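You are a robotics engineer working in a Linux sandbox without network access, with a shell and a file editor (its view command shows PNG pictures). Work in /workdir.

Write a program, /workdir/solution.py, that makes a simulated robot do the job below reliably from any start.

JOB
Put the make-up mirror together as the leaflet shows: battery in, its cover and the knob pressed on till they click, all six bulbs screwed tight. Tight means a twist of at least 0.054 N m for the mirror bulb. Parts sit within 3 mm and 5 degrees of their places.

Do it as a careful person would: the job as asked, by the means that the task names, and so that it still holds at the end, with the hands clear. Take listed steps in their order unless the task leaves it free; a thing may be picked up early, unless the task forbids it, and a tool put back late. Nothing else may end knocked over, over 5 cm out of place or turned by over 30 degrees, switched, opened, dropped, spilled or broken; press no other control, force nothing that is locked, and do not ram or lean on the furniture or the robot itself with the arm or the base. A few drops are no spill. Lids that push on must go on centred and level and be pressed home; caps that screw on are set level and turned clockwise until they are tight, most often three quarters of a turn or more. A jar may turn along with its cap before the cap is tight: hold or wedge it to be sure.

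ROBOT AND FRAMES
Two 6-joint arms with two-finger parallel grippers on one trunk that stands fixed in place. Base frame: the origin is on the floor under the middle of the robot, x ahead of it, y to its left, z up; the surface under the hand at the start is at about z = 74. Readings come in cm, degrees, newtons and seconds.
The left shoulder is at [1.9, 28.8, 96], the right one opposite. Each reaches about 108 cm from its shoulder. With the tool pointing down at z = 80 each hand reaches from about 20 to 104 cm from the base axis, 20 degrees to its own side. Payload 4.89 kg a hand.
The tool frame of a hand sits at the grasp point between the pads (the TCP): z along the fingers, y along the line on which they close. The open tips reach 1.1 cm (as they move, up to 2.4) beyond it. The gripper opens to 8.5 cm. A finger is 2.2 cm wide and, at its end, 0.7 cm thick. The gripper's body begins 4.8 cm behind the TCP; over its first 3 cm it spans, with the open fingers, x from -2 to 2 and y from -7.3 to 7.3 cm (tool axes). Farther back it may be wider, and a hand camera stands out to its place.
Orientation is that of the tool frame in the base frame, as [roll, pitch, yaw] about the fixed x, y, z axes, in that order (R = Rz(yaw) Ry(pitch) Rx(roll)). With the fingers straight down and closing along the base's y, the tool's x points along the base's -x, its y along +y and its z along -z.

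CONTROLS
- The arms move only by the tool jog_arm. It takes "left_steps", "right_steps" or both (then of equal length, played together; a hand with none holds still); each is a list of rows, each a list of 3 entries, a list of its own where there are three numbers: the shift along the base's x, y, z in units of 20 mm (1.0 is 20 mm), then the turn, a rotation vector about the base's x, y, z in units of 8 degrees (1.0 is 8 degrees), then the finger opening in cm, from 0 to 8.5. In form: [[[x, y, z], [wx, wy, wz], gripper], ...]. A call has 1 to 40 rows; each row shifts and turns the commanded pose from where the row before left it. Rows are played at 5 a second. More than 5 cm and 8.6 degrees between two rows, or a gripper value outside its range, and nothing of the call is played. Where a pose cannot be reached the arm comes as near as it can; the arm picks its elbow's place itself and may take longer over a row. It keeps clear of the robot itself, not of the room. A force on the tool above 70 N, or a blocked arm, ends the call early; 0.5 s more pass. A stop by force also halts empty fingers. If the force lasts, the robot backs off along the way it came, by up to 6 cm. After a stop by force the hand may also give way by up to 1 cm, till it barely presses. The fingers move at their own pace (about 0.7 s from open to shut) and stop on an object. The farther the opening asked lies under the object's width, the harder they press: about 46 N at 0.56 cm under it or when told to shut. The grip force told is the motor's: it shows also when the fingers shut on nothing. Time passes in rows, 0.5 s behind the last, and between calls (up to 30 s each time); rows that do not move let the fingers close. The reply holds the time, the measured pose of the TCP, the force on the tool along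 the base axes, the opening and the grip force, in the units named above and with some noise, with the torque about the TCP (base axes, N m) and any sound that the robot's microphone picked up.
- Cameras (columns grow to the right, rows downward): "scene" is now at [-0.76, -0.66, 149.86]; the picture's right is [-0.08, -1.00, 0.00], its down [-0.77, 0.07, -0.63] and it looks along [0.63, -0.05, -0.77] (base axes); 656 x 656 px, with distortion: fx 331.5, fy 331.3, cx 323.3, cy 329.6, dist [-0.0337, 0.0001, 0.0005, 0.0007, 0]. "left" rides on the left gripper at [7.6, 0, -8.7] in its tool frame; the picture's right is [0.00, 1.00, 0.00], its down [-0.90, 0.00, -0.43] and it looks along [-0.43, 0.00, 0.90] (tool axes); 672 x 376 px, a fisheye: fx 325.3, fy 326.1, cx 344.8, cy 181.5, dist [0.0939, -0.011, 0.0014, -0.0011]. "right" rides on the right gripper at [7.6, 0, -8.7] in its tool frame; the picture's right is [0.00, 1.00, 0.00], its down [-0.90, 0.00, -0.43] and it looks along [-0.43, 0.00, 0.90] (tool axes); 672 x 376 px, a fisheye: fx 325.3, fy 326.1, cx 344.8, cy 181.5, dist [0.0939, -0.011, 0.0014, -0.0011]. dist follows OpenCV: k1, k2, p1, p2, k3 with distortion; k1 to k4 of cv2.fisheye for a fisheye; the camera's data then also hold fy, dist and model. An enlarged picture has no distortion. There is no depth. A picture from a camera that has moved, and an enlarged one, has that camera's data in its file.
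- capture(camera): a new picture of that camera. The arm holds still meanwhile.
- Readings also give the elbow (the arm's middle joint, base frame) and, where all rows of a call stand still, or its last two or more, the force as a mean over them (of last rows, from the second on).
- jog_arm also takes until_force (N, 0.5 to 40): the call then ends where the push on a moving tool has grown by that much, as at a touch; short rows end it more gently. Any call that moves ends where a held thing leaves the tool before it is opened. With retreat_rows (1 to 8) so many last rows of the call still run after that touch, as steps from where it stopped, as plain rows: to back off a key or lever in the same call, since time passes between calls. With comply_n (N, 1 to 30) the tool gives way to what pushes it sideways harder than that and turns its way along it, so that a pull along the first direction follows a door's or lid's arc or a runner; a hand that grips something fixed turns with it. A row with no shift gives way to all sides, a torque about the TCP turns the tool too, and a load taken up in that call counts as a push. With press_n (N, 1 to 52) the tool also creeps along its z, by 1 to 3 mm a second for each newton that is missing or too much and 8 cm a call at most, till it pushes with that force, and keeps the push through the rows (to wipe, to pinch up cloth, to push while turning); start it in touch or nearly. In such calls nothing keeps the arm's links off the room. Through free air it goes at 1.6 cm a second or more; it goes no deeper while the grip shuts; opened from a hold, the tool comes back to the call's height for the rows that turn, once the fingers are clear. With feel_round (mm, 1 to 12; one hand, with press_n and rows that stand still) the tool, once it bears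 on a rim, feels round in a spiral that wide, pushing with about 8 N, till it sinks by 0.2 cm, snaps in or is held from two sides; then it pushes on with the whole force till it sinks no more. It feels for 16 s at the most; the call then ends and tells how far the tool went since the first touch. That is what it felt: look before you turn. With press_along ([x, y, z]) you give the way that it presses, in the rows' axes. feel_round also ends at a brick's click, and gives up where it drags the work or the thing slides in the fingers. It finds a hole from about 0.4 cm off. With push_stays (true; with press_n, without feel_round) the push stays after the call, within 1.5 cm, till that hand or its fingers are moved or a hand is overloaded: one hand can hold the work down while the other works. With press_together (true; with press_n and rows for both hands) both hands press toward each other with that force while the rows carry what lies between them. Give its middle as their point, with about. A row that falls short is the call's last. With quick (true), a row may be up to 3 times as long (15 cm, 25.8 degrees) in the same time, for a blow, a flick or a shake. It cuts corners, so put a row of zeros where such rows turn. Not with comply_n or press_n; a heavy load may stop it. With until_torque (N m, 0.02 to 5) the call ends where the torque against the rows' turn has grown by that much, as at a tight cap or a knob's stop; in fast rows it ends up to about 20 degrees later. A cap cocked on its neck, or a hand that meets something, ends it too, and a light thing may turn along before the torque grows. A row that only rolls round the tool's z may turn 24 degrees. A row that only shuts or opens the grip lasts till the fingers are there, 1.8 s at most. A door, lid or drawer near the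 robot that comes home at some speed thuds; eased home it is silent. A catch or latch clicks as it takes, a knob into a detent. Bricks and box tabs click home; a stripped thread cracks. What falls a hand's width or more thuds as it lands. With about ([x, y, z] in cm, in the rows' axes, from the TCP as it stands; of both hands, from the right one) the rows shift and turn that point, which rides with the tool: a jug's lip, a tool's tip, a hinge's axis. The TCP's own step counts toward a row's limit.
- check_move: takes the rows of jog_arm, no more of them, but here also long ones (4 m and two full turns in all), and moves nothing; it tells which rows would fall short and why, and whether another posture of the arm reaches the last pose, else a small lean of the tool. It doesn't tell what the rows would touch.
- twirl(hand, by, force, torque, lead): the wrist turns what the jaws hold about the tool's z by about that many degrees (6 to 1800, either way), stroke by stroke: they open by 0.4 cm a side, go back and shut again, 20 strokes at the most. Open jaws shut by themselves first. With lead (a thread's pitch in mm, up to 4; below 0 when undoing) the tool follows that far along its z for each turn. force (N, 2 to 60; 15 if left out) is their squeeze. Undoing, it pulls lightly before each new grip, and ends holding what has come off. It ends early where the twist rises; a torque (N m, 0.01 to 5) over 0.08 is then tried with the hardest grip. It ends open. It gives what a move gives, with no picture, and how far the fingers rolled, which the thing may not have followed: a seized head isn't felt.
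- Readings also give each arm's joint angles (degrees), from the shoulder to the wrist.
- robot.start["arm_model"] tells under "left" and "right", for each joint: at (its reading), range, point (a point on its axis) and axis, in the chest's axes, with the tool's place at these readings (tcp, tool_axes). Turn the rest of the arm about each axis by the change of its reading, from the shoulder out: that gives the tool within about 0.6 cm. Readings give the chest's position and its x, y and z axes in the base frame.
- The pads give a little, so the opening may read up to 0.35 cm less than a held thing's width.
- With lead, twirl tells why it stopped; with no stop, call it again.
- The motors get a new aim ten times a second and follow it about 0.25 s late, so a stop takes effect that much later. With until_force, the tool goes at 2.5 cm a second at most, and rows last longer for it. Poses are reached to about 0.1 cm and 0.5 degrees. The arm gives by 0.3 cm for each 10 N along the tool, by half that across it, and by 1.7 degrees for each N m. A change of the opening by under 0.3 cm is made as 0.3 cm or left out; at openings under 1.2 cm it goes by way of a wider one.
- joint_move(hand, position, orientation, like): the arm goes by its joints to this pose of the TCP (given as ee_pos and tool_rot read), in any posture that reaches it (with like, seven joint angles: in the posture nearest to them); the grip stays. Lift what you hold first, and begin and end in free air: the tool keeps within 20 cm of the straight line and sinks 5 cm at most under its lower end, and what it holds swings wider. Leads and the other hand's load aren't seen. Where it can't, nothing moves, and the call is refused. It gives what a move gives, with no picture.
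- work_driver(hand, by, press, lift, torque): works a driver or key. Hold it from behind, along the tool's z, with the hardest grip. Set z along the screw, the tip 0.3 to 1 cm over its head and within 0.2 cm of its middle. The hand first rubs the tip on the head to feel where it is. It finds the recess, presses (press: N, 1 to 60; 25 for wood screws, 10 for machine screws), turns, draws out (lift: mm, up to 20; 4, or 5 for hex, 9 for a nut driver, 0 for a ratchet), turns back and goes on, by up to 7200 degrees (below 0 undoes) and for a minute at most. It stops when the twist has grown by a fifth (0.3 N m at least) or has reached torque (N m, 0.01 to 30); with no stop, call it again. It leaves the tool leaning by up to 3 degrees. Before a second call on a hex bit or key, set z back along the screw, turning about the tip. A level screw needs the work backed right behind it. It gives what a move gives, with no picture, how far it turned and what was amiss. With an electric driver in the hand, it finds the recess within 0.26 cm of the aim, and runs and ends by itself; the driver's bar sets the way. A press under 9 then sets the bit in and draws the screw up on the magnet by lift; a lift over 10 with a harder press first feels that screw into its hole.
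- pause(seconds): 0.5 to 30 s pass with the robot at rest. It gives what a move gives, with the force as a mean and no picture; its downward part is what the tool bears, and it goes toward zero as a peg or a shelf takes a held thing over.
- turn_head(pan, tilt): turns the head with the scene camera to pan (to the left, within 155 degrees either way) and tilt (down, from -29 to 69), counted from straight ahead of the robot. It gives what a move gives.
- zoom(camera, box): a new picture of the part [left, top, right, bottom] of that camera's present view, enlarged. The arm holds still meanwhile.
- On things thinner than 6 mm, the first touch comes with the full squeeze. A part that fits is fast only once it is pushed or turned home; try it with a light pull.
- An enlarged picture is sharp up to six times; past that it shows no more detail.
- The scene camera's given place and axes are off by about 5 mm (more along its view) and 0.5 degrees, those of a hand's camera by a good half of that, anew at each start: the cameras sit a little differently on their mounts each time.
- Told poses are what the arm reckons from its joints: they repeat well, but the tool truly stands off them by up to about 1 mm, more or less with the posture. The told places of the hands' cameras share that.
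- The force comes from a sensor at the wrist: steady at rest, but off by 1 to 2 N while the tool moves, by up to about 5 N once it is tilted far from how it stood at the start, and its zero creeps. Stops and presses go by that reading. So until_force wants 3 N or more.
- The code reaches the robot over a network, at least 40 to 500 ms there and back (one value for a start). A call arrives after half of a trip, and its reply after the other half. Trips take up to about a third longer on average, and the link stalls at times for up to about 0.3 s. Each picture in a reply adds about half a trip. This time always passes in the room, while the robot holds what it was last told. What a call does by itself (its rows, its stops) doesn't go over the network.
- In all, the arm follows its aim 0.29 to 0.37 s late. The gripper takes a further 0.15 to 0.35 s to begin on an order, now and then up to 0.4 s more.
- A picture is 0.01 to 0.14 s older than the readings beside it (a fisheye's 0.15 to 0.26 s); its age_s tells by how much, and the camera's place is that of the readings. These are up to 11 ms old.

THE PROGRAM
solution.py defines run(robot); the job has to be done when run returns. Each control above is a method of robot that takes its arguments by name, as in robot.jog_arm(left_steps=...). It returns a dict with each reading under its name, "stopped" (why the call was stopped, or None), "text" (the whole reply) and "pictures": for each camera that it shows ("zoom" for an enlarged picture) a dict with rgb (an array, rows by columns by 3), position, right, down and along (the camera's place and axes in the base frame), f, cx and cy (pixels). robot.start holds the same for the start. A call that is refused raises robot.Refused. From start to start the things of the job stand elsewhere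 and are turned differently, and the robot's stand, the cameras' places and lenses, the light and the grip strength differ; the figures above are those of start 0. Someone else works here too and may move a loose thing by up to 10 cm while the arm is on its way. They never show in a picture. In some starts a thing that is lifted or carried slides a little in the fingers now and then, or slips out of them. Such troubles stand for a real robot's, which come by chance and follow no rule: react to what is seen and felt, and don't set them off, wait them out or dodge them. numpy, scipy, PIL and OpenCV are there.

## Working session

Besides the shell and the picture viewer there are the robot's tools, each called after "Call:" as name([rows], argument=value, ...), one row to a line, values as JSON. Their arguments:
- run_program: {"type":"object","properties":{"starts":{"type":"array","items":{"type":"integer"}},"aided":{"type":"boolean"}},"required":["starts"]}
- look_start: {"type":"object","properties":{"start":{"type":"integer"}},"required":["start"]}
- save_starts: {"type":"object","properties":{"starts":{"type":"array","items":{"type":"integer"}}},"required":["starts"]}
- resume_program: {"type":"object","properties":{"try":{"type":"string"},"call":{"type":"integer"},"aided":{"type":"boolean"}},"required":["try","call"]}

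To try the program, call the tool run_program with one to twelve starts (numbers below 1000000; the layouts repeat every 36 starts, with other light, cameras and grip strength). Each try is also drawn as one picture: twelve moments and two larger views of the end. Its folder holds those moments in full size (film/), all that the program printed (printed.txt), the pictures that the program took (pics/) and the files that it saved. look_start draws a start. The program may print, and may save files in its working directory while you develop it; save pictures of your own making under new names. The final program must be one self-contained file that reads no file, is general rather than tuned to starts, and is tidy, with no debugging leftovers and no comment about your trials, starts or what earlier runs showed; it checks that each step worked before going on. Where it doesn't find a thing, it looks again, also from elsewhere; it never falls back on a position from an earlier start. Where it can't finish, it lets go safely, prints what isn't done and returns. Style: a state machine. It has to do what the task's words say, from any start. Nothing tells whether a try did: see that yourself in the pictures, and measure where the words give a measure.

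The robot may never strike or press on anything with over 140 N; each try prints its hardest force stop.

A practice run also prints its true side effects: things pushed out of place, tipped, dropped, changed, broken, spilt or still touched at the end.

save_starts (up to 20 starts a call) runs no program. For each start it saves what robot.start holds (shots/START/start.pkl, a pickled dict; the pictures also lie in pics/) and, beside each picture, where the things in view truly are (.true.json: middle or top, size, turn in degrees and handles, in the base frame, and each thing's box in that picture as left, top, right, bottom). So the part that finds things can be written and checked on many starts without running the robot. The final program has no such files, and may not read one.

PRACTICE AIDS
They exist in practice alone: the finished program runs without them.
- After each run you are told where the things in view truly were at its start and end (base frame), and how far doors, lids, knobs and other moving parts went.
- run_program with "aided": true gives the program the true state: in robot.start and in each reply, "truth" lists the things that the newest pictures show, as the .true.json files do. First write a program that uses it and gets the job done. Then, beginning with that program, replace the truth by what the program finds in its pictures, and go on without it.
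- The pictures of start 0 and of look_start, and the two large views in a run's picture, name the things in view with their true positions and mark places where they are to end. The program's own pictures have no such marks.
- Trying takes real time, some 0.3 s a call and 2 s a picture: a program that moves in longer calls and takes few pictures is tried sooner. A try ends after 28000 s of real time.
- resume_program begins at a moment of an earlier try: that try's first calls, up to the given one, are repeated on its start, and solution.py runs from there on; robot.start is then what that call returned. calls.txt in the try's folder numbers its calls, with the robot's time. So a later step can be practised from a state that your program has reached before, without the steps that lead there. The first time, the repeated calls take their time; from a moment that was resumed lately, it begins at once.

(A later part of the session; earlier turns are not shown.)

```bash
cd /workdir && cat dev/src/b_kit.py dev/src/c_plan.py
```

```text
# ---------------------------------------------------------------- the kit
# Board: origin on its top under the foot, x to the right, y to the back.
# Foot: origin in the middle of its top face.  Frame: origin in the middle of its body, z out of the glass.
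# Bulb: origin in the middle of the globe, z away from the thread.  Other parts: origin in their middle.

TABLE_Z, BOARD_Z = 74.0, 74.8
FOOT_HEIGHT = 1.6
BOARD_MIDDLE, BOARD_SIZE = np.array([-1.0, -4.0]), np.array([72.0, 32.0])
RINGS = [(x, y) for y in (6.5, -2.0) for x in (15.5, 23.0, 30.5)]
RING_HEIGHT = 1.4
SOCKETS = [(x, y) for y in (-7.8, 0.0, 7.8) for x in (-7.6, 7.6)]
SOCKET_MOUTH = 2.1
GLOBE = 3.4     # across
BULB_CROWN, BULB_COLLAR, BULB_TIP = 2.05, 2.45, 3.65     # how far each is from the middle of the globe
SIZE = {'battery': (6.2, 3.2, 2.0), 'cover': (7.75, 4.7, 2.5), 'knob': (2.6, 2.6, 1.7)}
RESTING_HEIGHT = {'battery': 1.0, 'cover': 1.25, 'knob': 0.85, 'bulb': 1.7, 'frame': 0.9, 'foot': FOOT_HEIGHT}
FOOT_ON_BOARD = shift(0, 0, FOOT_HEIGHT)
FRAME_IN_CRADLE = shift(-24.5, -1.0, 3.3)
SEAT = {'battery': shift(-4, -3, 1.2), 'cover': shift(-4, -3, 1.25), 'knob': shift(6, -3, 1.15),
        'frame': shift(0, 3.5, 18.5) @ turn(X, 90)}
LEAFLET_FACE = shift(0, -9.3, 0) @ turn(X, 60)
STEM_WIDTH = 4.0
LEANS = (0, 7, 14, 21)  # how far off its axis a standing bulb may be taken
LOOK_BACK = 5.5         # how far behind a grasp the hand stops to look

BLOCKS = {
    'board': [block((*BOARD_MIDDLE, -5), (*BOARD_SIZE, 10)), block((0, 0, -10.8), (400, 400, 20)),
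              block((0, 70, 60), (400, 44, 200)), block((-90, 40, 60), (50, 140, 200)),
              block((-24.5, -1, 1.6), (23, 22, 3.2))]
    + [block((-24.5 + x, -13.1, 1.6), (1.6, 1.2, 3.2)) for x in (-5.3, 5.3)]
    + [block((x, y, 0), (2.5, 2.5, 2 * RING_HEIGHT + 0.3), 0.9) for x, y in RINGS],
    'foot': [block((0, 0, -0.8), (20, 13.5, 1.6), 0.6), block((0, 3.5, 1.8), (5.3, 3.0, 3.6)),
             block((-4, -3, 0.4), (7, 3.9, 0.8)), block((6, -3, 0.5), (0.6, 0.6, 1.0))],
    'frame': [block((0, 0, 0), (20, 23, 1.8), 0.3), block((0, -15, 0), (STEM_WIDTH, 7, 1.8))]
    + [block((x, y, 1.3), (2.4, 2.4, 1.6), 0.8) for x, y in SOCKETS],
    'leaflet': placed(LEAFLET_FACE, [block((0, 14.85, -1.4), (42.8, 30.2, 3.2)), block((0, 10, -4), (42.8, 20, 8))])
    + [block((0, 6, 10), (42.8, 8, 20)), block((0, 7, 13.2), (42.8, 3.4, 26.5))],
    'battery': [block((0, 0, 0), SIZE['battery'], 0.2)],
    'cover': [block((0, 0, 0), SIZE['cover'], 0.2)],
    'knob': [block((0, 0, 0), SIZE['knob'], 0.7)],
    'bulb': [block((0, 0, 0), (3.4, 3.4, 4.2), 1.7), block((0, 0, -2.0), (1.9, 1.9, 1.9), 0.95),
             block((0, 0, -3.0), (1.3, 1.3, 1.3), 0.65)],
}
# Ways of turning a part that leave it the same.
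SAME = {'battery': [turn(Z, a) for a in (0, 180)], 'cover': [turn(Z, a) for a in (0, 180)],
        'knob': [turn(Z, a) for a in range(0, 360, 20)], 'bulb': [turn(Z, a) for a in range(0, 360, 15)],
        'frame': [np.eye(4)], 'foot': [np.eye(4)]}


@dataclass(eq=False)
class Thing:
    kind: str
    pose: np.ndarray
    place: object = None    # None while loose, else 'seat', ('ring', index) or ('socket', index)
    fast: bool = False      # clicked home or screwed tight
    lost: bool = False      # no longer where its pose says


@dataclass
class Grasp:
    tool: np.ndarray        # the tool's pose in the part's frame
    width: float
    dislike: float
    look: np.ndarray = None     # the tool's pose for a last look at the part

    def __post_init__(self):
        if self.look is None:
            self.look = self.tool @ shift(0, 0, -LOOK_BACK)


def pinch(point, down, across, tilt, width, beyond, dislike):
    """Pads closing along `across` on `point`, the tips `beyond` it, the fingers tilted off `down`."""
    tool = pose_of(point, down, np.cross(across, down)) @ turn(Y, tilt)
    return Grasp(tool @ shift(0, 0, beyond - tip_reach(width)), width, dislike)


def flat_grasps(kind, tips_above_bottom, sides):
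    """Grasps from above that leave the part's lower rim free."""
    grasps = []
    for (across, width, dislike), tilt, higher in product(sides, (0, -12, 12, -25, 25), (0, 0.35)):
        lowest = tips_above_bottom + higher - SIZE[kind][2] / 2
        point = (0, 0, lowest + 1.1 * abs(np.sin(np.radians(tilt))))
        grasps.append(pinch(point, -Z, across, tilt, width, 0, dislike + abs(tilt) / 30 + 2 * higher))
    return grasps


def lying_bulb_grasps(bulb):
    """Grasps of the globe from above; those slanting toward the thread can stand the bulb up."""
    side = unit(np.cross(bulb[2, :3], Z))
    grasps = []
    for slant, lean, beyond in product((40, 32, 48, 56, 64, 90, 115), (0, -15, 15, -30, 30), (1.0, 0.65)):
        across = turn(Z, lean)[:3, :3] @ side
        dislike = abs(slant - 42) / 40 + abs(lean) / 30 + (1 - beyond)
        grasps.append(pinch((0, 0, 0), -Z, across, -slant, GLOBE, beyond, dislike))
        if slant > 50:
            grasps.append(pinch((0, 0, 0), -Z, -across, slant, GLOBE, beyond, dislike + 2))
    return grasps


def awkward_bulb_grasps(bulb):
    """Grasps that only serve to get a lying bulb out of a tight spot: askew on the globe, or end to end."""
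    up = bulb[2, :3]
    side, grasps = unit(np.cross(up, Z)), []
    for way, tilt, lean, beyond in product((1, -1), (0, -20, 20, -40, 40), (0, -12, 12, -24, 24), (0.8, 0.45)):
        dislike = 4 + abs(tilt) / 40 + abs(lean) / 30 + 3 * (1 - beyond)
        for skew in (0, -20, 20, -38, 38):
            across = turn(up, skew)[:3, :3] @ (turn(Z, lean)[:3, :3] @ side)
            down = unit(-up + across * (up @ across))
            grasps.append(pinch((0, 0, 0), down, way * across, tilt, GLOBE, beyond, dislike + abs(skew) / 20))
        if lean == 0:
            grasps.append(pinch((0, 0, (BULB_CROWN - BULB_TIP) / 2), unit(-up * (1, 1, 0)), way * Z, tilt,
                                BULB_CROWN + BULB_TIP, beyond + 0.2, dislike + 2))
    return grasps


def stem_grasps():
    """Grasps of the frame; only with the stem in the middle of the pads does it not sag between them."""
    grasps = []
    for tilt, beyond in product((15, 20, 25, 10, 5, 2.5, 0), (2.05, 1.3, 0.35)):
        point = (0, -13.05 - tilt / 60, 0)
        grasp = pinch(point, -Z, X, -tilt, STEM_WIDTH, beyond, abs(tilt - 15) / 20 + 4 * (beyond < 2))
        grasp.look = pinch(point, -Z, X, 8, STEM_WIDTH, beyond, 0).look
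        grasps.append(grasp)
    return grasps


def grasps_for(kind, pose):
    if kind == 'battery':
        return flat_grasps(kind, 1.05, [(Y, 3.2, 0), (-Y, 3.2, 0), (X, 6.2, 1), (-X, 6.2, 1)])
    if kind == 'cover':
        return flat_grasps(kind, 1.05, [(Y, 4.7, 0), (-Y, 4.7, 0)])
    if kind == 'knob':
        return flat_grasps(kind, 0.45, [(T[:3, 0], 2.6, 0) for T in SAME[kind]])
    if kind == 'frame':
        return stem_grasps()
    if kind == 'foot':
        return [pinch((0, 3.5, 2.6), -Z, way * across, tilt, width, 1.9, abs(tilt) / 30 + dislike)
                for (across, width, dislike), way, tilt in product([(Y, 3.0, 0), (X, 5.3, 1)], (1, -1), (0, -15, 15))]
    if pose[2, 2] > 0.9:
        return [pinch((0, 0, 0), -Z, T[:3, 1], -lean, GLOBE, 2.0, lean / 5) for lean in LEANS for T in SAME[kind]]
    return lying_bulb_grasps(pose)


AXIAL_GRASP = pinch((0, 0, 0), -Z, Y, 0, GLOBE, 2.0, 0).tool


# ---------------------------------------------------------------- choosing arm, grasp and posture

JAW_PLAY = 1.5          # how much wider than a part the jaws open
LIFT = 2.5
SLACK = 0.2             # how much of the planned room may be lost to what the close look shows
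FRAME_DROPS = (0.3, 0.9, 1.5)   # heights over its seat at which the frame may be let go
STROKE_STEP = 15.0
TWIRL_ROOM = 120.0      # the least turn that the wrist needs to twirl
UNSEEN_TABLE = block((90, 0, 52), (140, 300, 100))


@dataclass
class Goal:
    """Where a part is to be let go, in the frame of the thing that takes it, and how far above that it hovers."""
    base: Thing
    offset: np.ndarray
    place: object = None
    hover: float = 2.0
    dislike: float = 0.0

    @property
    def pose(self):
        return self.base.pose @ self.offset


@dataclass
class Transfer:
    hand: str
    park: np.ndarray    # joint angles of the other arm
    grasp: Grasp
    sign: float         # the way that the wrist is bent
    goal: Goal
    cost: float


@dataclass
class Stroke:
    hand: str
    park: np.ndarray
    sign: float
    start: float        # the bulb's clockwise angle in its socket when the turn begins
    length: float


def opening_for(width):
    return min(width + JAW_PLAY, 8.5)


def pick_stations(source, grasps):
    return source @ np.array([[grasp.tool, grasp.tool @ shift(0, 0, -2.5), grasp.look] for grasp in grasps])


def put_stations(goals, tools):
    """Where the hand lets go, hovers and backs off to, for goals and the tool's poses in the part's frame."""
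    tools = np.array([goal.pose for goal in goals]) @ tools
    raised = tools.copy()
    raised[:, 2, 3] += [goal.hover for goal in goals]
    return np.stack([tools, raised, tools @ shift(0, 0, -3.5)], 1)


def in_socket(frame, index, depth=BULB_TIP - BULB_COLLAR):
    """Pose of a bulb whose tip is that deep in a socket; by default right home."""
    return frame @ shift(*SOCKETS[index], SOCKET_MOUTH + BULB_TIP - depth)


def strain(room, sign, q):
    """How little a posture is liked: for lack of room, a flipped wrist or a stretched elbow."""
    cost = 3 * np.clip(0.4 - room, 0, 0.4) + 0.3 * (sign < 0) + np.clip(40 - np.nan_to_num(q[:, 2]), 0, 40) / 30
    return np.where(room >= 0, cost, np.inf)


def effort(q, other_q):
    return np.nan_to_num(np.abs(q - other_q)) @ np.array([3, 3, 3, 2, 2, 1.5]) / 1000


def postures(space, stations, slack=0.0):
    """Cost, wrist sign and first joint angles for each sequence of tool poses."""
    room, q = space.rate(stations, 1.0, slack)
    sign = np.ones(len(room))
    rest = np.flatnonzero(room < 0)
    if len(rest):
        room[rest], q[rest] = space.rate(stations[rest], -1.0, slack)
        sign[rest] = -1
    return strain(room, sign, q[:, 0]), sign, q[:, 0]


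class Scene:
    """What is known of the things on the table, and what the arms can do among them."""

    def __init__(self):
        self.things = []

    def every(self, kind):
        return [thing for thing in self.things if thing.kind == kind]

    def one(self, kind):
        return next(iter(self.every(kind)), None)

    def at(self, place):
        return next((thing for thing in self.things if thing.place == place), None)

    def riders(self, thing):
        """The parts that are mounted on a thing and go where it goes."""
        bulbs = [bulb for bulb in self.every('bulb') if bulb.place and bulb.place[0] == 'socket']
        seated = [part for part in self.things if part.place == 'seat']
        return {'frame': bulbs, 'foot': seated + bulbs}.get(thing.kind, [])

    def update(self, thing, pose):
        for rider in self.riders(thing):
            rider.pose = pose @ inverse(thing.pose) @ rider.pose
        thing.pose, thing.lost = pose, False

    def blocks(self, *without):
        without = [*without, *(rider for thing in without if thing for rider in self.riders(thing))]
        return [b for thing in self.things if thing not in without for b in placed(thing.pose, BLOCKS[thing.kind])]

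    def blockers(self, *without):
        return [(thing.pose, SHAPE[thing.kind]) for thing in self.things if thing not in without]

    def clutter(self):
        """A block over the table in which something may lie that is not known."""
        board = self.one('board')
        return placed(board.pose, [block((0, 0, 0), (130, 70, 12.4))]) if board else [UNSEEN_TABLE]

    def has_room(self, kind, pose, gap, *without):
        balls = balls_of(placed(pose, BLOCKS[kind]))
        return (block_gaps(balls[:, :3], self.blocks(*without)) - balls[:, 3]).min() > gap

    # -- goals

    def ring_pose(self, index):
        return self.one('board').pose @ shift(*RINGS[index], RING_HEIGHT + BULB_COLLAR)

    def free_rings(self, bulb):
        return [i for i in range(len(RINGS)) if self.has_room('bulb', self.ring_pose(i), 0.2, self.one('board'), bulb)]

    def ring_goals(self, rings):
        return [Goal(self.one('board'), shift(*RINGS[i], RING_HEIGHT + BULB_COLLAR) @ T, ('ring', i), 2.2)
                for i in rings for T in SAME['bulb']]

    def seat_goals(self, kind):
        foot = self.one('foot')
        if kind == 'frame':
            return [Goal(foot, shift(0, 0, drop) @ SEAT[kind], 'seat', 4.9 - drop, drop) for drop in FRAME_DROPS]
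        return [Goal(foot, SEAT[kind] @ T, 'seat', 2.4) for T in SAME[kind]]

    def resting_goals(self, thing):
        """Free level places on the board and the table, the nearest first, with the part turned in several ways."""
        board = self.one('board')
        if thing.kind == 'frame':
            return [Goal(board, FRAME_IN_CRADLE, hover=3.0)]
        if thing.kind == 'foot':
            return [Goal(board, FOOT_ON_BOARD)]
        lying = np.eye(4)
        if thing.kind == 'bulb':
            lying = turn(X, 90) @ turn(Z, 90 - np.degrees(np.arctan2(thing.pose[2, 1], thing.pose[2, 0])))
        spots = [(x, y, 0) for x in range(-10, 31, 8) for y in (-15, -11)]
        spots += [(x, y, TABLE_Z - BOARD_Z) for x in (42, 48) for y in range(-12, 19, 7)]
        offsets = [shift(x, y, z + RESTING_HEIGHT[thing.kind]) @ turn(Z, angle) @ lying
                   for (x, y, z), angle in product(spots, range(0, 360, 45))]
        goals = [Goal(board, offset) for offset in offsets
                 if self.has_room(thing.kind, shift(0, 0, 1) @ board.pose @ offset, 0.5, thing)]
        return sorted(goals, key=lambda goal: distance(goal.pose, thing.pose))

    # -- plans

    def transfer(self, thing, goals, hands=HANDS, parks=PARKS[:1], source=None, grasps=None):
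        """The best way for one hand to take a thing to one of the goals, or None."""
        source = thing.pose if source is None else source
        grasps = (grasps or grasps_for(thing.kind, source)) if goals else []
        blocks = self.blocks(thing)
        best = None
        for park, hand, width in product(parks, hands, sorted({grasp.width for grasp in grasps})):
            if best and park is not best.park:
                break
            group = [grasp for grasp in grasps if grasp.width == width]
            space = Space(hand, blocks, park, opening_for(width))
            cost, sign, q = postures(space, pick_stations(source, group))
            cost += [grasp.dislike for grasp in group]
            order = [i for i in np.argsort(cost) if np.isfinite(cost[i])]
            for first in range(0, len(order), 6):
                if best and best.cost < cost[order[first]] + 0.3:
                    break
                index, ends = map(list, zip(*product(order[first:first + 6], goals)))
                total, _, put_q = postures(space, put_stations(ends, np.array([group[i].tool for i in index])))
                total += cost[index] + [goal.dislike for goal in ends] + effort(put_q, q[index])
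                k = int(np.argmin(total))
                if np.isfinite(total[k]) and (best is None or total[k] < best.cost):
                    best = Transfer(hand, park, group[index[k]], sign[index[k]], ends[k], total[k])
        return best

    def relay(self, thing, goals):
        """A transfer to a resting place from which the thing can be taken to one of the goals, or None."""
        places, choices = self.resting_goals(thing), [grasps_for(thing.kind, thing.pose)]
        if thing.kind == 'bulb' and thing.place is None:
            choices.append(awkward_bulb_grasps(thing.pose))
        choices = [grasps for grasps in choices if self.transfer(thing, [Goal(thing, np.eye(4))], grasps=grasps)]
        for grasps, first in product(choices, range(0, len(places), 16)):
            batch = places[first:first + 16]
            while step := self.transfer(thing, batch, grasps=grasps):
                if self.transfer(thing, goals, source=step.goal.pose):
                    return step
                batch = [goal for goal in batch if goal is not step.goal]
        return None

    def stroke(self, frame, index, hand, park, tool, held=None, slack=0.0):
        """The longest clockwise turn that a hand can give a bulb at a socket of the frame so placed.

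        `tool` is the tool's pose in the bulb's frame.
        """
        bulbs = [b for i in range(len(SOCKETS)) if i != index for b in placed(in_socket(frame, i), BLOCKS['bulb'])]
        blocks = self.blocks(self.one('frame'), held) + placed(frame, BLOCKS['frame']) + bulbs
        space = Space(hand, blocks, park, opening_for(GLOBE))
        angles = np.arange(0, 720, STROKE_STEP)
        rolled = motion([(0, 0, 0, 0, 0, -angle) for angle in angles]) @ tool
        stations = np.stack([in_socket(frame, index, depth) @ rolled for depth in (-1.5, 1.2)], 1)
        best = Stroke(hand, park, 1.0, 0.0, 0.0)
        for sign in (1.0, -1.0):
            room, q = space.rate(stations, sign, slack)
            joined = (room[1:] >= 0) & (room[:-1] >= 0) & (np.abs(np.diff(q[:, 0], axis=0)).max(1) < 2 * STROKE_STEP)
            run = max(np.split(angles, np.flatnonzero(~joined) + 1), key=len)
            if run[-1] - run[0] > best.length:
                best = Stroke(hand, park, sign, run[0], run[-1] - run[0])
        return best

    def screwing(self, frame, index, hands=HANDS):
        """The hand and posture with the most room to twirl a bulb in that socket, or None."""
        for park in PARKS:
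            best = max((self.stroke(frame, index, hand, park, AXIAL_GRASP) for hand in hands), key=lambda s: s.length)
            if best.length >= TWIRL_ROOM:
                return best
        return None

    def sockets_in_reach(self, foot):
        return all(self.screwing(foot @ SEAT['frame'], index) for index in range(len(SOCKETS)))

    def better_foot_place(self):
        """A place close to the foot's own from which all six sockets of the standing frame are in reach."""
        board, foot = self.one('board'), self.one('foot')
        for angle, (x, y) in product((0, 10, -10, 24, -24), [(0, 4.2), (2, 3.7), (-2, 3.7), (4.2, 0), (-4.2, 0),
                                                             (0, -4.2), (0, 0)]):
            goal = Goal(board, FOOT_ON_BOARD @ shift(x, y, 0) @ turn(Z, angle))
            if (self.has_room('foot', shift(0, 0, 0.8) @ goal.pose, 0.2, foot)
                    and self.sockets_in_reach(goal.pose)):
                return goal
        return None
```

```bash
cd /workdir && cat dev/src/e_arms.py && sed -n 1,300p dev/src/f_work.py
```

```text
# ---------------------------------------------------------------- driving the robot

class Setback(Exception):
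    """A step did not go as planned; the job looks again and goes on from what it finds."""


class Arms:
    """Moves, grips and pictures, with the robot's latest readings."""

    def __init__(self, robot):
        self.robot, self.now = robot, robot.start
        self.jaws = {hand: min(float(self.now[hand + '_opening']), 8.5) for hand in HANDS}
        self.mount_error = {hand: np.eye(4) for hand in HANDS}
        self.lens = robot.start['pictures']
        self.sounds = []

    def call(self, control, **arguments):
        note.save()  # DEV
        try:
            reply = getattr(self.robot, control)(**arguments)
        except self.robot.Refused as refusal:
            raise Setback(f'{control} was refused: {refusal}') from refusal
        note.n += 1; note.last = reply.get('truth') or getattr(note, 'last', None)  # DEV
        if 'left_ee_pos' in reply:
            self.now = reply
        self.sounds += [line for line in reply['text'].splitlines() if line.startswith('heard')]
        return reply

    def tool(self, hand):
        T = shift(*self.now[hand + '_ee_pos'])
        T[:3, :3] = Rotation.from_euler('xyz', self.now[hand + '_tool_rot'], degrees=True).as_matrix()
        return T

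    def joints(self, hand):
        return np.delete(np.array(self.now[hand + '_joint angles'], float), 2)

    def opening(self, hand):
        return float(self.now[hand + '_opening'])

    def squeeze(self, hand):
        return float(self.now[hand + '_gripper_force'])

    def force(self, hand):  # DEV
        return np.array(self.now[hand + '_ft_force'], float)  # DEV

    def steady_force(self, hand):
        """The force on the tool as a mean over a moment's rest."""
        self.play(hand, [], 3)
        return np.array(self.now[hand + '_mean force'], float)

    def clicked(self):
        """Whether something snapped home since the sounds were last cleared, and did not come off again."""
        heard = ' '.join(self.sounds)
        return max(heard.rfind('snap'), heard.rfind('click')) > heard.rfind('pop')

    def play(self, hand, steps, rest=0, **options):
        """Plays steps (shift in cm, turn in degrees) and some still rows; tells why it stopped, if it did."""
        steps = np.vstack([np.reshape(steps, (-1, 6)), np.zeros((rest, 6))])
        rows = [[(step[:3] / 2).tolist(), (step[3:] / 8).tolist(), self.jaws[hand]] for step in steps]
        for first in range(0, len(rows), 40):
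            reply = self.call('jog_arm', **{hand + '_steps': rows[first:first + 40]}, **options)
            if reply['stopped'] or 'out of reach' in reply['text']:
                note('stopped', reply['stopped'], [l for l in reply['text'].splitlines() if 'out of reach' in l]) if 'until_force' not in options or not reply['stopped'] else 0  # DEV
                return reply['stopped'] or 'a pose was out of reach'
        return None

    def line(self, hand, target, pace=2.0, rest=0, **options):
        """Goes straight to a pose, `pace` cm a row."""
        step = step_between(self.tool(hand), target)
        rows = int(max(np.linalg.norm(step[:3]) / pace, np.linalg.norm(step[3:]) / 7.0)) + 1
        return self.play(hand, [step / rows] * rows, rest, **options)

    def settle(self, hand, target, tolerance=0.05):
        """Goes to a pose in free air and takes out what error remains."""
        for _ in range(4):
            step = step_between(self.tool(hand), target)
            if np.linalg.norm(step[:3]) < tolerance and np.linalg.norm(step[3:]) < 0.6:
                return
            if np.linalg.norm(step[:3]) < 0.3 and np.linalg.norm(step[3:]) < 1.5:
                stopped = self.play(hand, step * [0.8, 0.8, 0.8, 0.5, 0.5, 0.5], 1)
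            else:
                stopped = self.line(hand, target, 1.2, 1)
            if stopped:
                raise Setback(f'the {hand} hand was stopped: {stopped}')
        if distance(self.tool(hand), target) > tolerance + 0.3:
            raise Setback(f'the {hand} hand did not get to its place')

    def follow(self, hand, route, pace=1.0):
        """Follows straight lines between joint angles."""
        dense = np.vstack([np.linspace(a, b, int(np.abs(b - a).max() * 3) + 2) for a, b in zip(route, route[1:])])
        poses = forward(hand, dense)[0]
        steps = step_between(poses[:-1], poses[1:])
        way = np.r_[0, np.cumsum(np.maximum(np.linalg.norm(steps[:, :3], axis=1) / 4.0,
                                            np.linalg.norm(steps[:, 3:], axis=1) / 7.5) / pace)]
        # The first and the last rows are shorter, to start and stop softly.
        rows = int(way[-1]) + 4
        length = np.minimum(np.minimum(np.arange(rows) + 1, rows - np.arange(rows)) / 4, 1)
        marks = np.searchsorted(way, np.cumsum(length) / length.sum() * way[-1] - 1e-9)
        poses = poses[np.minimum(marks, len(poses) - 1)]
        stopped = self.play(hand, step_between(np.concatenate([[self.tool(hand)], poses[:-1]]), poses), 1)
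        if stopped:
            raise Setback(f'the {hand} hand was stopped on its way: {stopped}')

    def grip(self, hand, opening):
        self.jaws[hand] = float(opening)
        self.play(hand, [], 4)

    def picture(self, hand):
        return View(self.call('capture', camera=hand)['pictures'][hand], hand, self.tool(hand),
                    self.opening(hand), self.mount_error[hand])

    def enlarged(self, hand, point, radius):
        """An enlarged picture of what lies within `radius` of a point."""
        lens = self.lens[hand]
        local = moved(inverse(self.tool(hand) @ self.mount_error[hand] @ CAMERA), point)
        size = np.array(lens['rgb'].shape[1::-1])
        half = np.clip(lens['f'] * radius / np.linalg.norm(local), 50, size[1] / 2)
        middle = np.clip(through_lens(lens, local), half, size - half)
        box = np.r_[middle - half, middle + half].astype(int).tolist()
        return View(self.call('zoom', camera=hand, box=box)['pictures']['zoom'], hand, self.tool(hand),
                    self.opening(hand), self.mount_error[hand])


# ---------------------------------------------------------------- the steps of the job

SURVEY_SPOTS = np.array([(8, -3), (33, 2), (20, 14), (-6, 10), (-14, -10), (20, -14), (44, -10), (42, 22), (-35, 5)])
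# How far above its place a part may come to rest and still count as being in it.
ENGAGED = {'battery': 0.3, 'cover': 0.45, 'knob': 0.3, 'bulb': 0.55, 'frame': 1.0}
NUDGES = [(0, 0), (0.17, 0), (-0.17, 0), (0, 0.17), (0, -0.17)]
TIGHT = 0.075           # N m; the job asks for 0.054
PITCH = 0.3
THREAD_START = 0.35     # how deep a bulb's tip goes into a socket before it has to be turned
FIRST_TURN = (75, 240)  # the least and the most that a bulb is turned before it is let go
PULL = 1.5              # N that a bulb has to bear before it is let go


class Worker:
    """The steps of the job. Each checks its result, and raises a Setback if that is wrong."""

    def __init__(self, robot):
        self.arms, self.scene = Arms(robot), Scene()
        self.hand = HANDS[0]        # the hand at work,
        self.held = None            # the thing in it,
        self.hold = None            # that thing's pose in the tool frame
        self.width = None           # and the width by which it is held
        self.last_seen = None       # where a lost part was last seen
        self.calibrated = []
        self.moves = 0              # how often a thing was taken
        self.rng = np.random.default_rng(0)

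    # -- moving

    def space(self, hand, more=()):
        carried = self.held if hand == self.hand else None
        load = placed(self.hold, BLOCKS[carried.kind]) if carried else []
        return Space(hand, self.scene.blocks(carried) + list(more), self.arms.joints(OTHER[hand]),
                     self.arms.opening(hand), load)

    def route(self, hand, q):
        """A way to these joint angles; a longer one leads up first and passes over whatever may lie about."""
        start, near, high = self.arms.joints(hand), self.space(hand), self.space(hand, self.scene.clutter())
        if np.isnan(q).any():
            return None
        direct = near.route(start, q) if np.abs(q - start).max() <= 15 else None
        if direct is not None or near.gaps(q)[0] < -0.45:
            return direct
        for space in (high, near):
            ends = [near.way_out(end, space) for end in (start, q)]
            across = None if any(end is None for end in ends) else space.route(*ends)
            if across is not None:
                return [start, *across, q]
        return near.route(start, q)

    def travel(self, hand, q):
        route = self.route(hand, q)
        if route is None:
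            raise Setback(f'there is no free way for the {hand} arm')
        self.arms.follow(hand, route, 0.5 if self.held and self.held.kind in ('frame', 'foot') else 1.0)

    def reach(self, tool, sign):
        self.travel(self.hand, backward(self.hand, tool, sign)[0])

    def farthest_behind(self, tool, sign, most):
        """The pose farthest back along the fingers, by `most` at the most, for which the arm has room."""
        tools = tool @ motion([(0, 0, -back, 0, 0, 0) for back in np.arange(most, 1.5, -0.5)])
        return tools[np.argmax(self.space(self.hand).rate(tools[:, None], sign)[0] >= 0)]

    def release(self, width):
        """Opens the jaws a little wider than a thing and draws them back from it."""
        arms, hand = self.arms, self.hand
        arms.grip(hand, opening_for(width))
        arms.line(hand, self.farthest_behind(arms.tool(hand), np.sign(arms.joints(hand)[4]), 3.5), 0.5, 1)

    def take_turn(self, hand, park=PARKS[0]):
        """Makes this the hand at work, with the other one parked."""
        if np.abs(self.arms.joints(OTHER[hand]) - park).max() > 5:
            if park is not PARKS[0] or self.route(OTHER[hand], park) is None:
                self.travel(hand, PARKS[0])
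            self.travel(OTHER[hand], park)
        self.hand = hand

    def park(self):
        self.travel(self.hand, PARKS[0])
        self.travel(OTHER[self.hand], PARKS[0])

    # -- looking

    def locate(self):
        """Finds board, foot, frame and leaflet from high above."""
        for hand in HANDS:
            tool = self.arms.tool(hand)
            self.arms.line(hand, shift(0, 0, max(110 - tool[2, 3], 0)) @ tool, 4)
        views = []
        for change in ([0, 0, 0, 0, 0, 0], [0, 0, 0, 22, 0, 0], [-25, 0, 0, 0, 0, -25], [20, 0, 0, -15, 0, 20]):
            for hand in HANDS:
                self.travel(hand, PARKS[0] + change)
                views.append(self.arms.picture(hand))
            board, quality = find_board(views)
            note('board', quality, board)  # DEV
            if quality > GOOD_FIT:
                self.scene.things = [Thing('board', board), Thing('foot', board @ FOOT_ON_BOARD),
                                     Thing('frame', board @ FRAME_IN_CRADLE),
                                     Thing('leaflet', find_leaflet(views, board)[0])]
                return views
        raise Setback('the parts board was not found')

    def calibrate(self, hand):
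        """Learns how the hand's camera is mounted, by turning it round over the board."""
        board, foot, frame = (self.scene.one(kind) for kind in ('board', 'foot', 'frame'))
        self.take_turn(hand)
        space = self.space(hand, self.scene.clutter())
        for spot in [(0, -3), (8, -3), (15, -2), (23, -2), (30, -4)]:
            q = backward(hand, board.pose @ shift(*spot, 14) @ turn(X, 180), 1.0)[0]
            stations = np.array([[*q[:5], roll] for roll in (-120, 0, 120)])
            if not workable(stations).all() or q[2] < 16 or space.gaps(stations).min() < 1:
                continue
            views = []
            for q in stations:
                self.travel(hand, q)
                views.append(self.arms.picture(hand))
            error, poses, quality = calibrate(views, [foot, board], [foot, frame])
            note('calibrate', hand, quality, step_between(CAMERA, error @ CAMERA), items=[('foot', poses[0])])  # DEV
            if quality > GOOD_FIT:
                self.arms.mount_error[hand] = error
                foot.pose, board.pose = poses
                frame.pose = board.pose @ FRAME_IN_CRADLE
                self.calibrated.append(hand)
                return
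        raise Setback(f'the {hand} camera could not be calibrated')

    def look_down_on(self, spot):
        """A picture from above a spot of the board, or None if no hand can get there."""
        ways = list(product((0, 15, 30), range(0, 360, 45)))
        tools = np.array([self.scene.one('board').pose @ shift(*spot, 0) @ turn(Z, heading) @ turn(X, 180 - lean)
                          @ shift(0, 3, -36) @ inverse(CAMERA) for lean, heading in ways])
        dislike = [lean / 15 + 0.5 * (heading % 180 > 0) for lean, heading in ways]
        options = []
        for hand in HANDS:
            space = Space(hand, self.scene.blocks() + self.scene.clutter(), PARKS[0], 8.5)
            cost, _, q = postures(space, tools[:, None], -1.0)
            cost += dislike + effort(q, self.arms.joints(hand)) + (hand != self.hand)
            options.append((cost.min(), hand, q[cost.argmin()]))
        cost, hand, q = min(options, key=lambda option: option[0])
        if not np.isfinite(cost):
            return None
        self.take_turn(hand)
        self.travel(hand, q)
        if self.arms.jaws[hand] < 8.4:
            self.arms.grip(hand, 8.5)
        return self.arms.picture(hand)

    def spot_of(self, pose):
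        return moved(inverse(self.scene.one('board').pose), pose[:3, 3])[:2]

    def missing(self):
        return [kind for kind, count in COUNT.items() if len(self.scene.every(kind)) < count]

    def survey(self):
        """Looks from one spot after the other until all loose parts are known; gives the views."""
        spots = SURVEY_SPOTS
        if self.last_seen is not None:
            near = self.spot_of(self.last_seen)
            spots = [near, *sorted(spots + self.rng.uniform(-4, 4, spots.shape), key=lambda s: np.hypot(*(s - near)))]
        views = []
        for spot in spots:
            view = self.look_down_on(spot) if self.missing() else None
            if view is None:
                continue
            views.append(view)
            note('survey', spot, view=view)  # DEV
            for kind in self.missing():
                misses = 0
                for point in likely_spots(view, self.scene, kind):
                    thing = recognise(self.arms.enlarged(self.hand, point, 5.5), self.scene, kind, point)
                    misses += thing is None
                    self.scene.things += [thing] if thing else []
                    if kind not in self.missing() or misses == 2:
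                        break
        self.last_seen = self.scene.one('foot').pose
        return views

    def find_again(self, thing):
        """Looks for the foot or the frame around where it was."""
        for aside in ((0, 0), (7, -7), (-7, -7)):
            view = self.look_down_on(self.spot_of(thing.pose) + aside)
            pose, quality = find_moved(view, self.scene, thing) if view else (None, 0)
            note('find again', thing.kind, quality, view=view, items=[(thing.kind, pose)] if view else [])  # DEV
            if quality > GOOD_FIT + 0.1:
                return self.scene.update(thing, pose)
        raise Setback(f'the {thing.kind} was not found')

    def lose(self, thing, why):
        """Forgets where a thing is, so that it is looked for again."""
        if thing is self.held:
            self.scene.update(thing, self.arms.tool(self.hand) @ self.hold)
            self.held = None
        self.last_seen, thing.lost, thing.place = thing.pose, True, None
        if thing.kind in COUNT:
            self.scene.things.remove(thing)
        return Setback(f'the {thing.kind} {why}')

    def look_again_at(self, thing):
        """Measures a thing from close by."""
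        blockers = self.scene.blockers(thing)
        if thing.kind in ('frame', 'foot'):
            view = self.arms.picture(self.hand)
            doubt = (0.4, 0.4, 0, 0, 0, 1.5) if is_level(thing.pose) else (0.4, 0.4, 0.3, 1.5, 1.5, 1.5)
            pose, quality = fit([view], SHAPE[thing.kind], thing.pose, doubt, blockers)
        else:
            view = self.arms.enlarged(self.hand, thing.pose[:3, 3], 6.0)
            if thing.place is None:
                pose, quality = fit_loose(view, self.scene, thing.kind, [thing.pose], blockers)
            else:
                pose, quality = fit([view], SHAPE[thing.kind], thing.pose, (0.15, 0.15, 0.02, 1, 1, 0), blockers)
        note('again', thing.kind, quality, step_between(thing.pose, pose), view=view, items=[(thing.kind, pose)])  # DEV
        if quality < GOOD_FIT or (thing.place is not None and distance(pose, thing.pose) > 0.6):
            raise self.lose(thing, 'is not where it was')
        self.scene.update(thing, pose)

    def look_at_held(self, view):
        """Measures how the held thing sits between the pads, be it as it was taken or after a slide."""
        kind, tool = self.held.kind, self.arms.tool(self.hand)
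        about = tool @ shift(*self.hold[:3, 3]) if kind in COUNT else tool
        doubt = (0.15, 0.03, 0.1, 3, 4, 3) if kind == 'bulb' else (0.15, 0.03, 0.02, 0.1, 0.2, 0.3)
        slide = np.array([0.55, 0, 0.45, 0, 10, 0])
        blockers = [(bulb.pose, SHAPE['bulb']) for bulb in self.scene.every('bulb') if bulb is not self.held]
        pose, quality = fit([view], SHAPE[kind], tool @ self.hold, doubt, blockers, about)
        slid, slid_quality = fit([view], SHAPE[kind], tool @ self.hold, doubt + slide, blockers, about)
        note('held', kind, quality, slid_quality, step_between(self.hold, inverse(tool) @ pose), step_between(self.hold, inverse(tool) @ slid), view=view, items=[(kind, pose), (kind, slid)])  # DEV
        if slid_quality > quality + (0.08 if kind in SIZE else 0.05 if kind == 'bulb' else 0):
            pose, quality = slid, slid_quality
        if quality < 0.3:
            raise Setback(f'the {kind} cannot be made out between the fingers')
        self.hold = inverse(tool) @ pose

    def look_at_goal(self, goal):
        """Measures the held thing, and under it the thing that is to take it."""
        held, base = self.held, goal.base
        view = (self.arms.enlarged(self.hand, goal.pose[:3, 3], 9) if held.kind in COUNT
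                else self.arms.picture(self.hand))
        self.look_at_held(view)
        if goal.place is None or held.kind == 'frame':      # the frame hides the foot
            return
        blockers = self.scene.blockers(base, held) + [(view.tool @ self.hold, SHAPE[held.kind])]
        seen, quality = fit([view], SHAPE[base.kind], base.pose, (0.25, 0.25, 0, 0, 0, 0.6), blockers,
                            shift(*goal.pose[:3, 3]))
        note('base', base.kind, quality, step_between(base.pose, seen), view=view, items=[(base.kind, seen)])  # DEV
        if quality > GOOD_FIT:
            self.scene.update(base, seen)
        elif held.kind in SIZE:
            base.lost = True
            raise Setback('the foot is not where it was')

    # -- taking and putting

    def check_hold(self):
        if abs(self.arms.opening(self.hand) - self.width) > 0.6 or self.arms.squeeze(self.hand) < 4:
            raise self.lose(self.held, 'is no longer held')

    def take(self, thing, plan):
        """Looks at the thing from close by, grips it and lifts it."""
        arms, hand, grasp = self.arms, plan.hand, plan.grasp
        self.moves += 1
        note('take', thing.kind, hand, plan.cost, grasp.dislike, plan.sign, plan.park[0], plan.goal.place)  # DEV
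        self.take_turn(hand, plan.park)
        if arms.jaws[hand] > opening_for(grasp.width):
            arms.grip(hand, opening_for(grasp.width))
        self.reach(thing.pose @ grasp.look, plan.sign)
        arms.grip(hand, opening_for(grasp.width))
        self.look_again_at(thing)
        space = Space(hand, self.scene.blocks(thing), plan.park, opening_for(grasp.width))
        if space.rate(pick_stations(thing.pose, [grasp]), plan.sign, SLACK)[0][0] < 0:
            raise Setback(f'the {thing.kind} lies differently from what was planned for')
        tool = thing.pose @ grasp.tool
        arms.settle(hand, tool @ shift(0, 0, -2.5), 0.1)
        if arms.line(hand, tool, 0.3, 1, until_force=6):
            arms.line(hand, arms.tool(hand) @ shift(0, 0, -3), 0.7, 1)
            raise self.lose(thing, 'lies differently: the fingers met something')
        arms.settle(hand, tool, 0.08)
        arms.grip(hand, grasp.width - 0.4 if thing.kind == 'bulb' else 0)
        note('gripped', thing.kind, arms.opening(hand), arms.now[hand + '_gripper_force'], arms.force(hand))  # DEV
        self.held, self.width, thing.place = thing, grasp.width, None
        self.hold = inverse(arms.tool(hand)) @ thing.pose
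        self.hold[1, 3] = inverse(grasp.tool)[1, 3]
        self.check_hold()
        arms.line(hand, shift(0, 0, LIFT) @ arms.tool(hand), 0.5, 1)
        self.check_hold()
        if thing.kind not in COUNT:
            self.look_at_held(arms.picture(hand))

    def placing(self, goals):
        """The goal that the hand can best bring its thing to as it is held, and the wrist's sign; or None."""
        space = Space(self.hand, self.scene.blocks(self.held), self.arms.joints(OTHER[self.hand]),
                      opening_for(self.width))
        stations = put_stations(goals, inverse(self.hold))
        cost, sign, q = postures(space, stations, SLACK)
        sight = moved(stations[:, 1], np.linspace(CAMERA[:3, 3], self.hold[:3, 3], 12)[:-2])
        cost += [goal.dislike for goal in goals] + effort(q, self.arms.joints(self.hand))
        cost += np.clip(1.8 - block_gaps(sight, space.blocks).min(1), 0, 3)
        return (goals[cost.argmin()], sign[cost.argmin()]) if np.isfinite(cost.min()) else None
```

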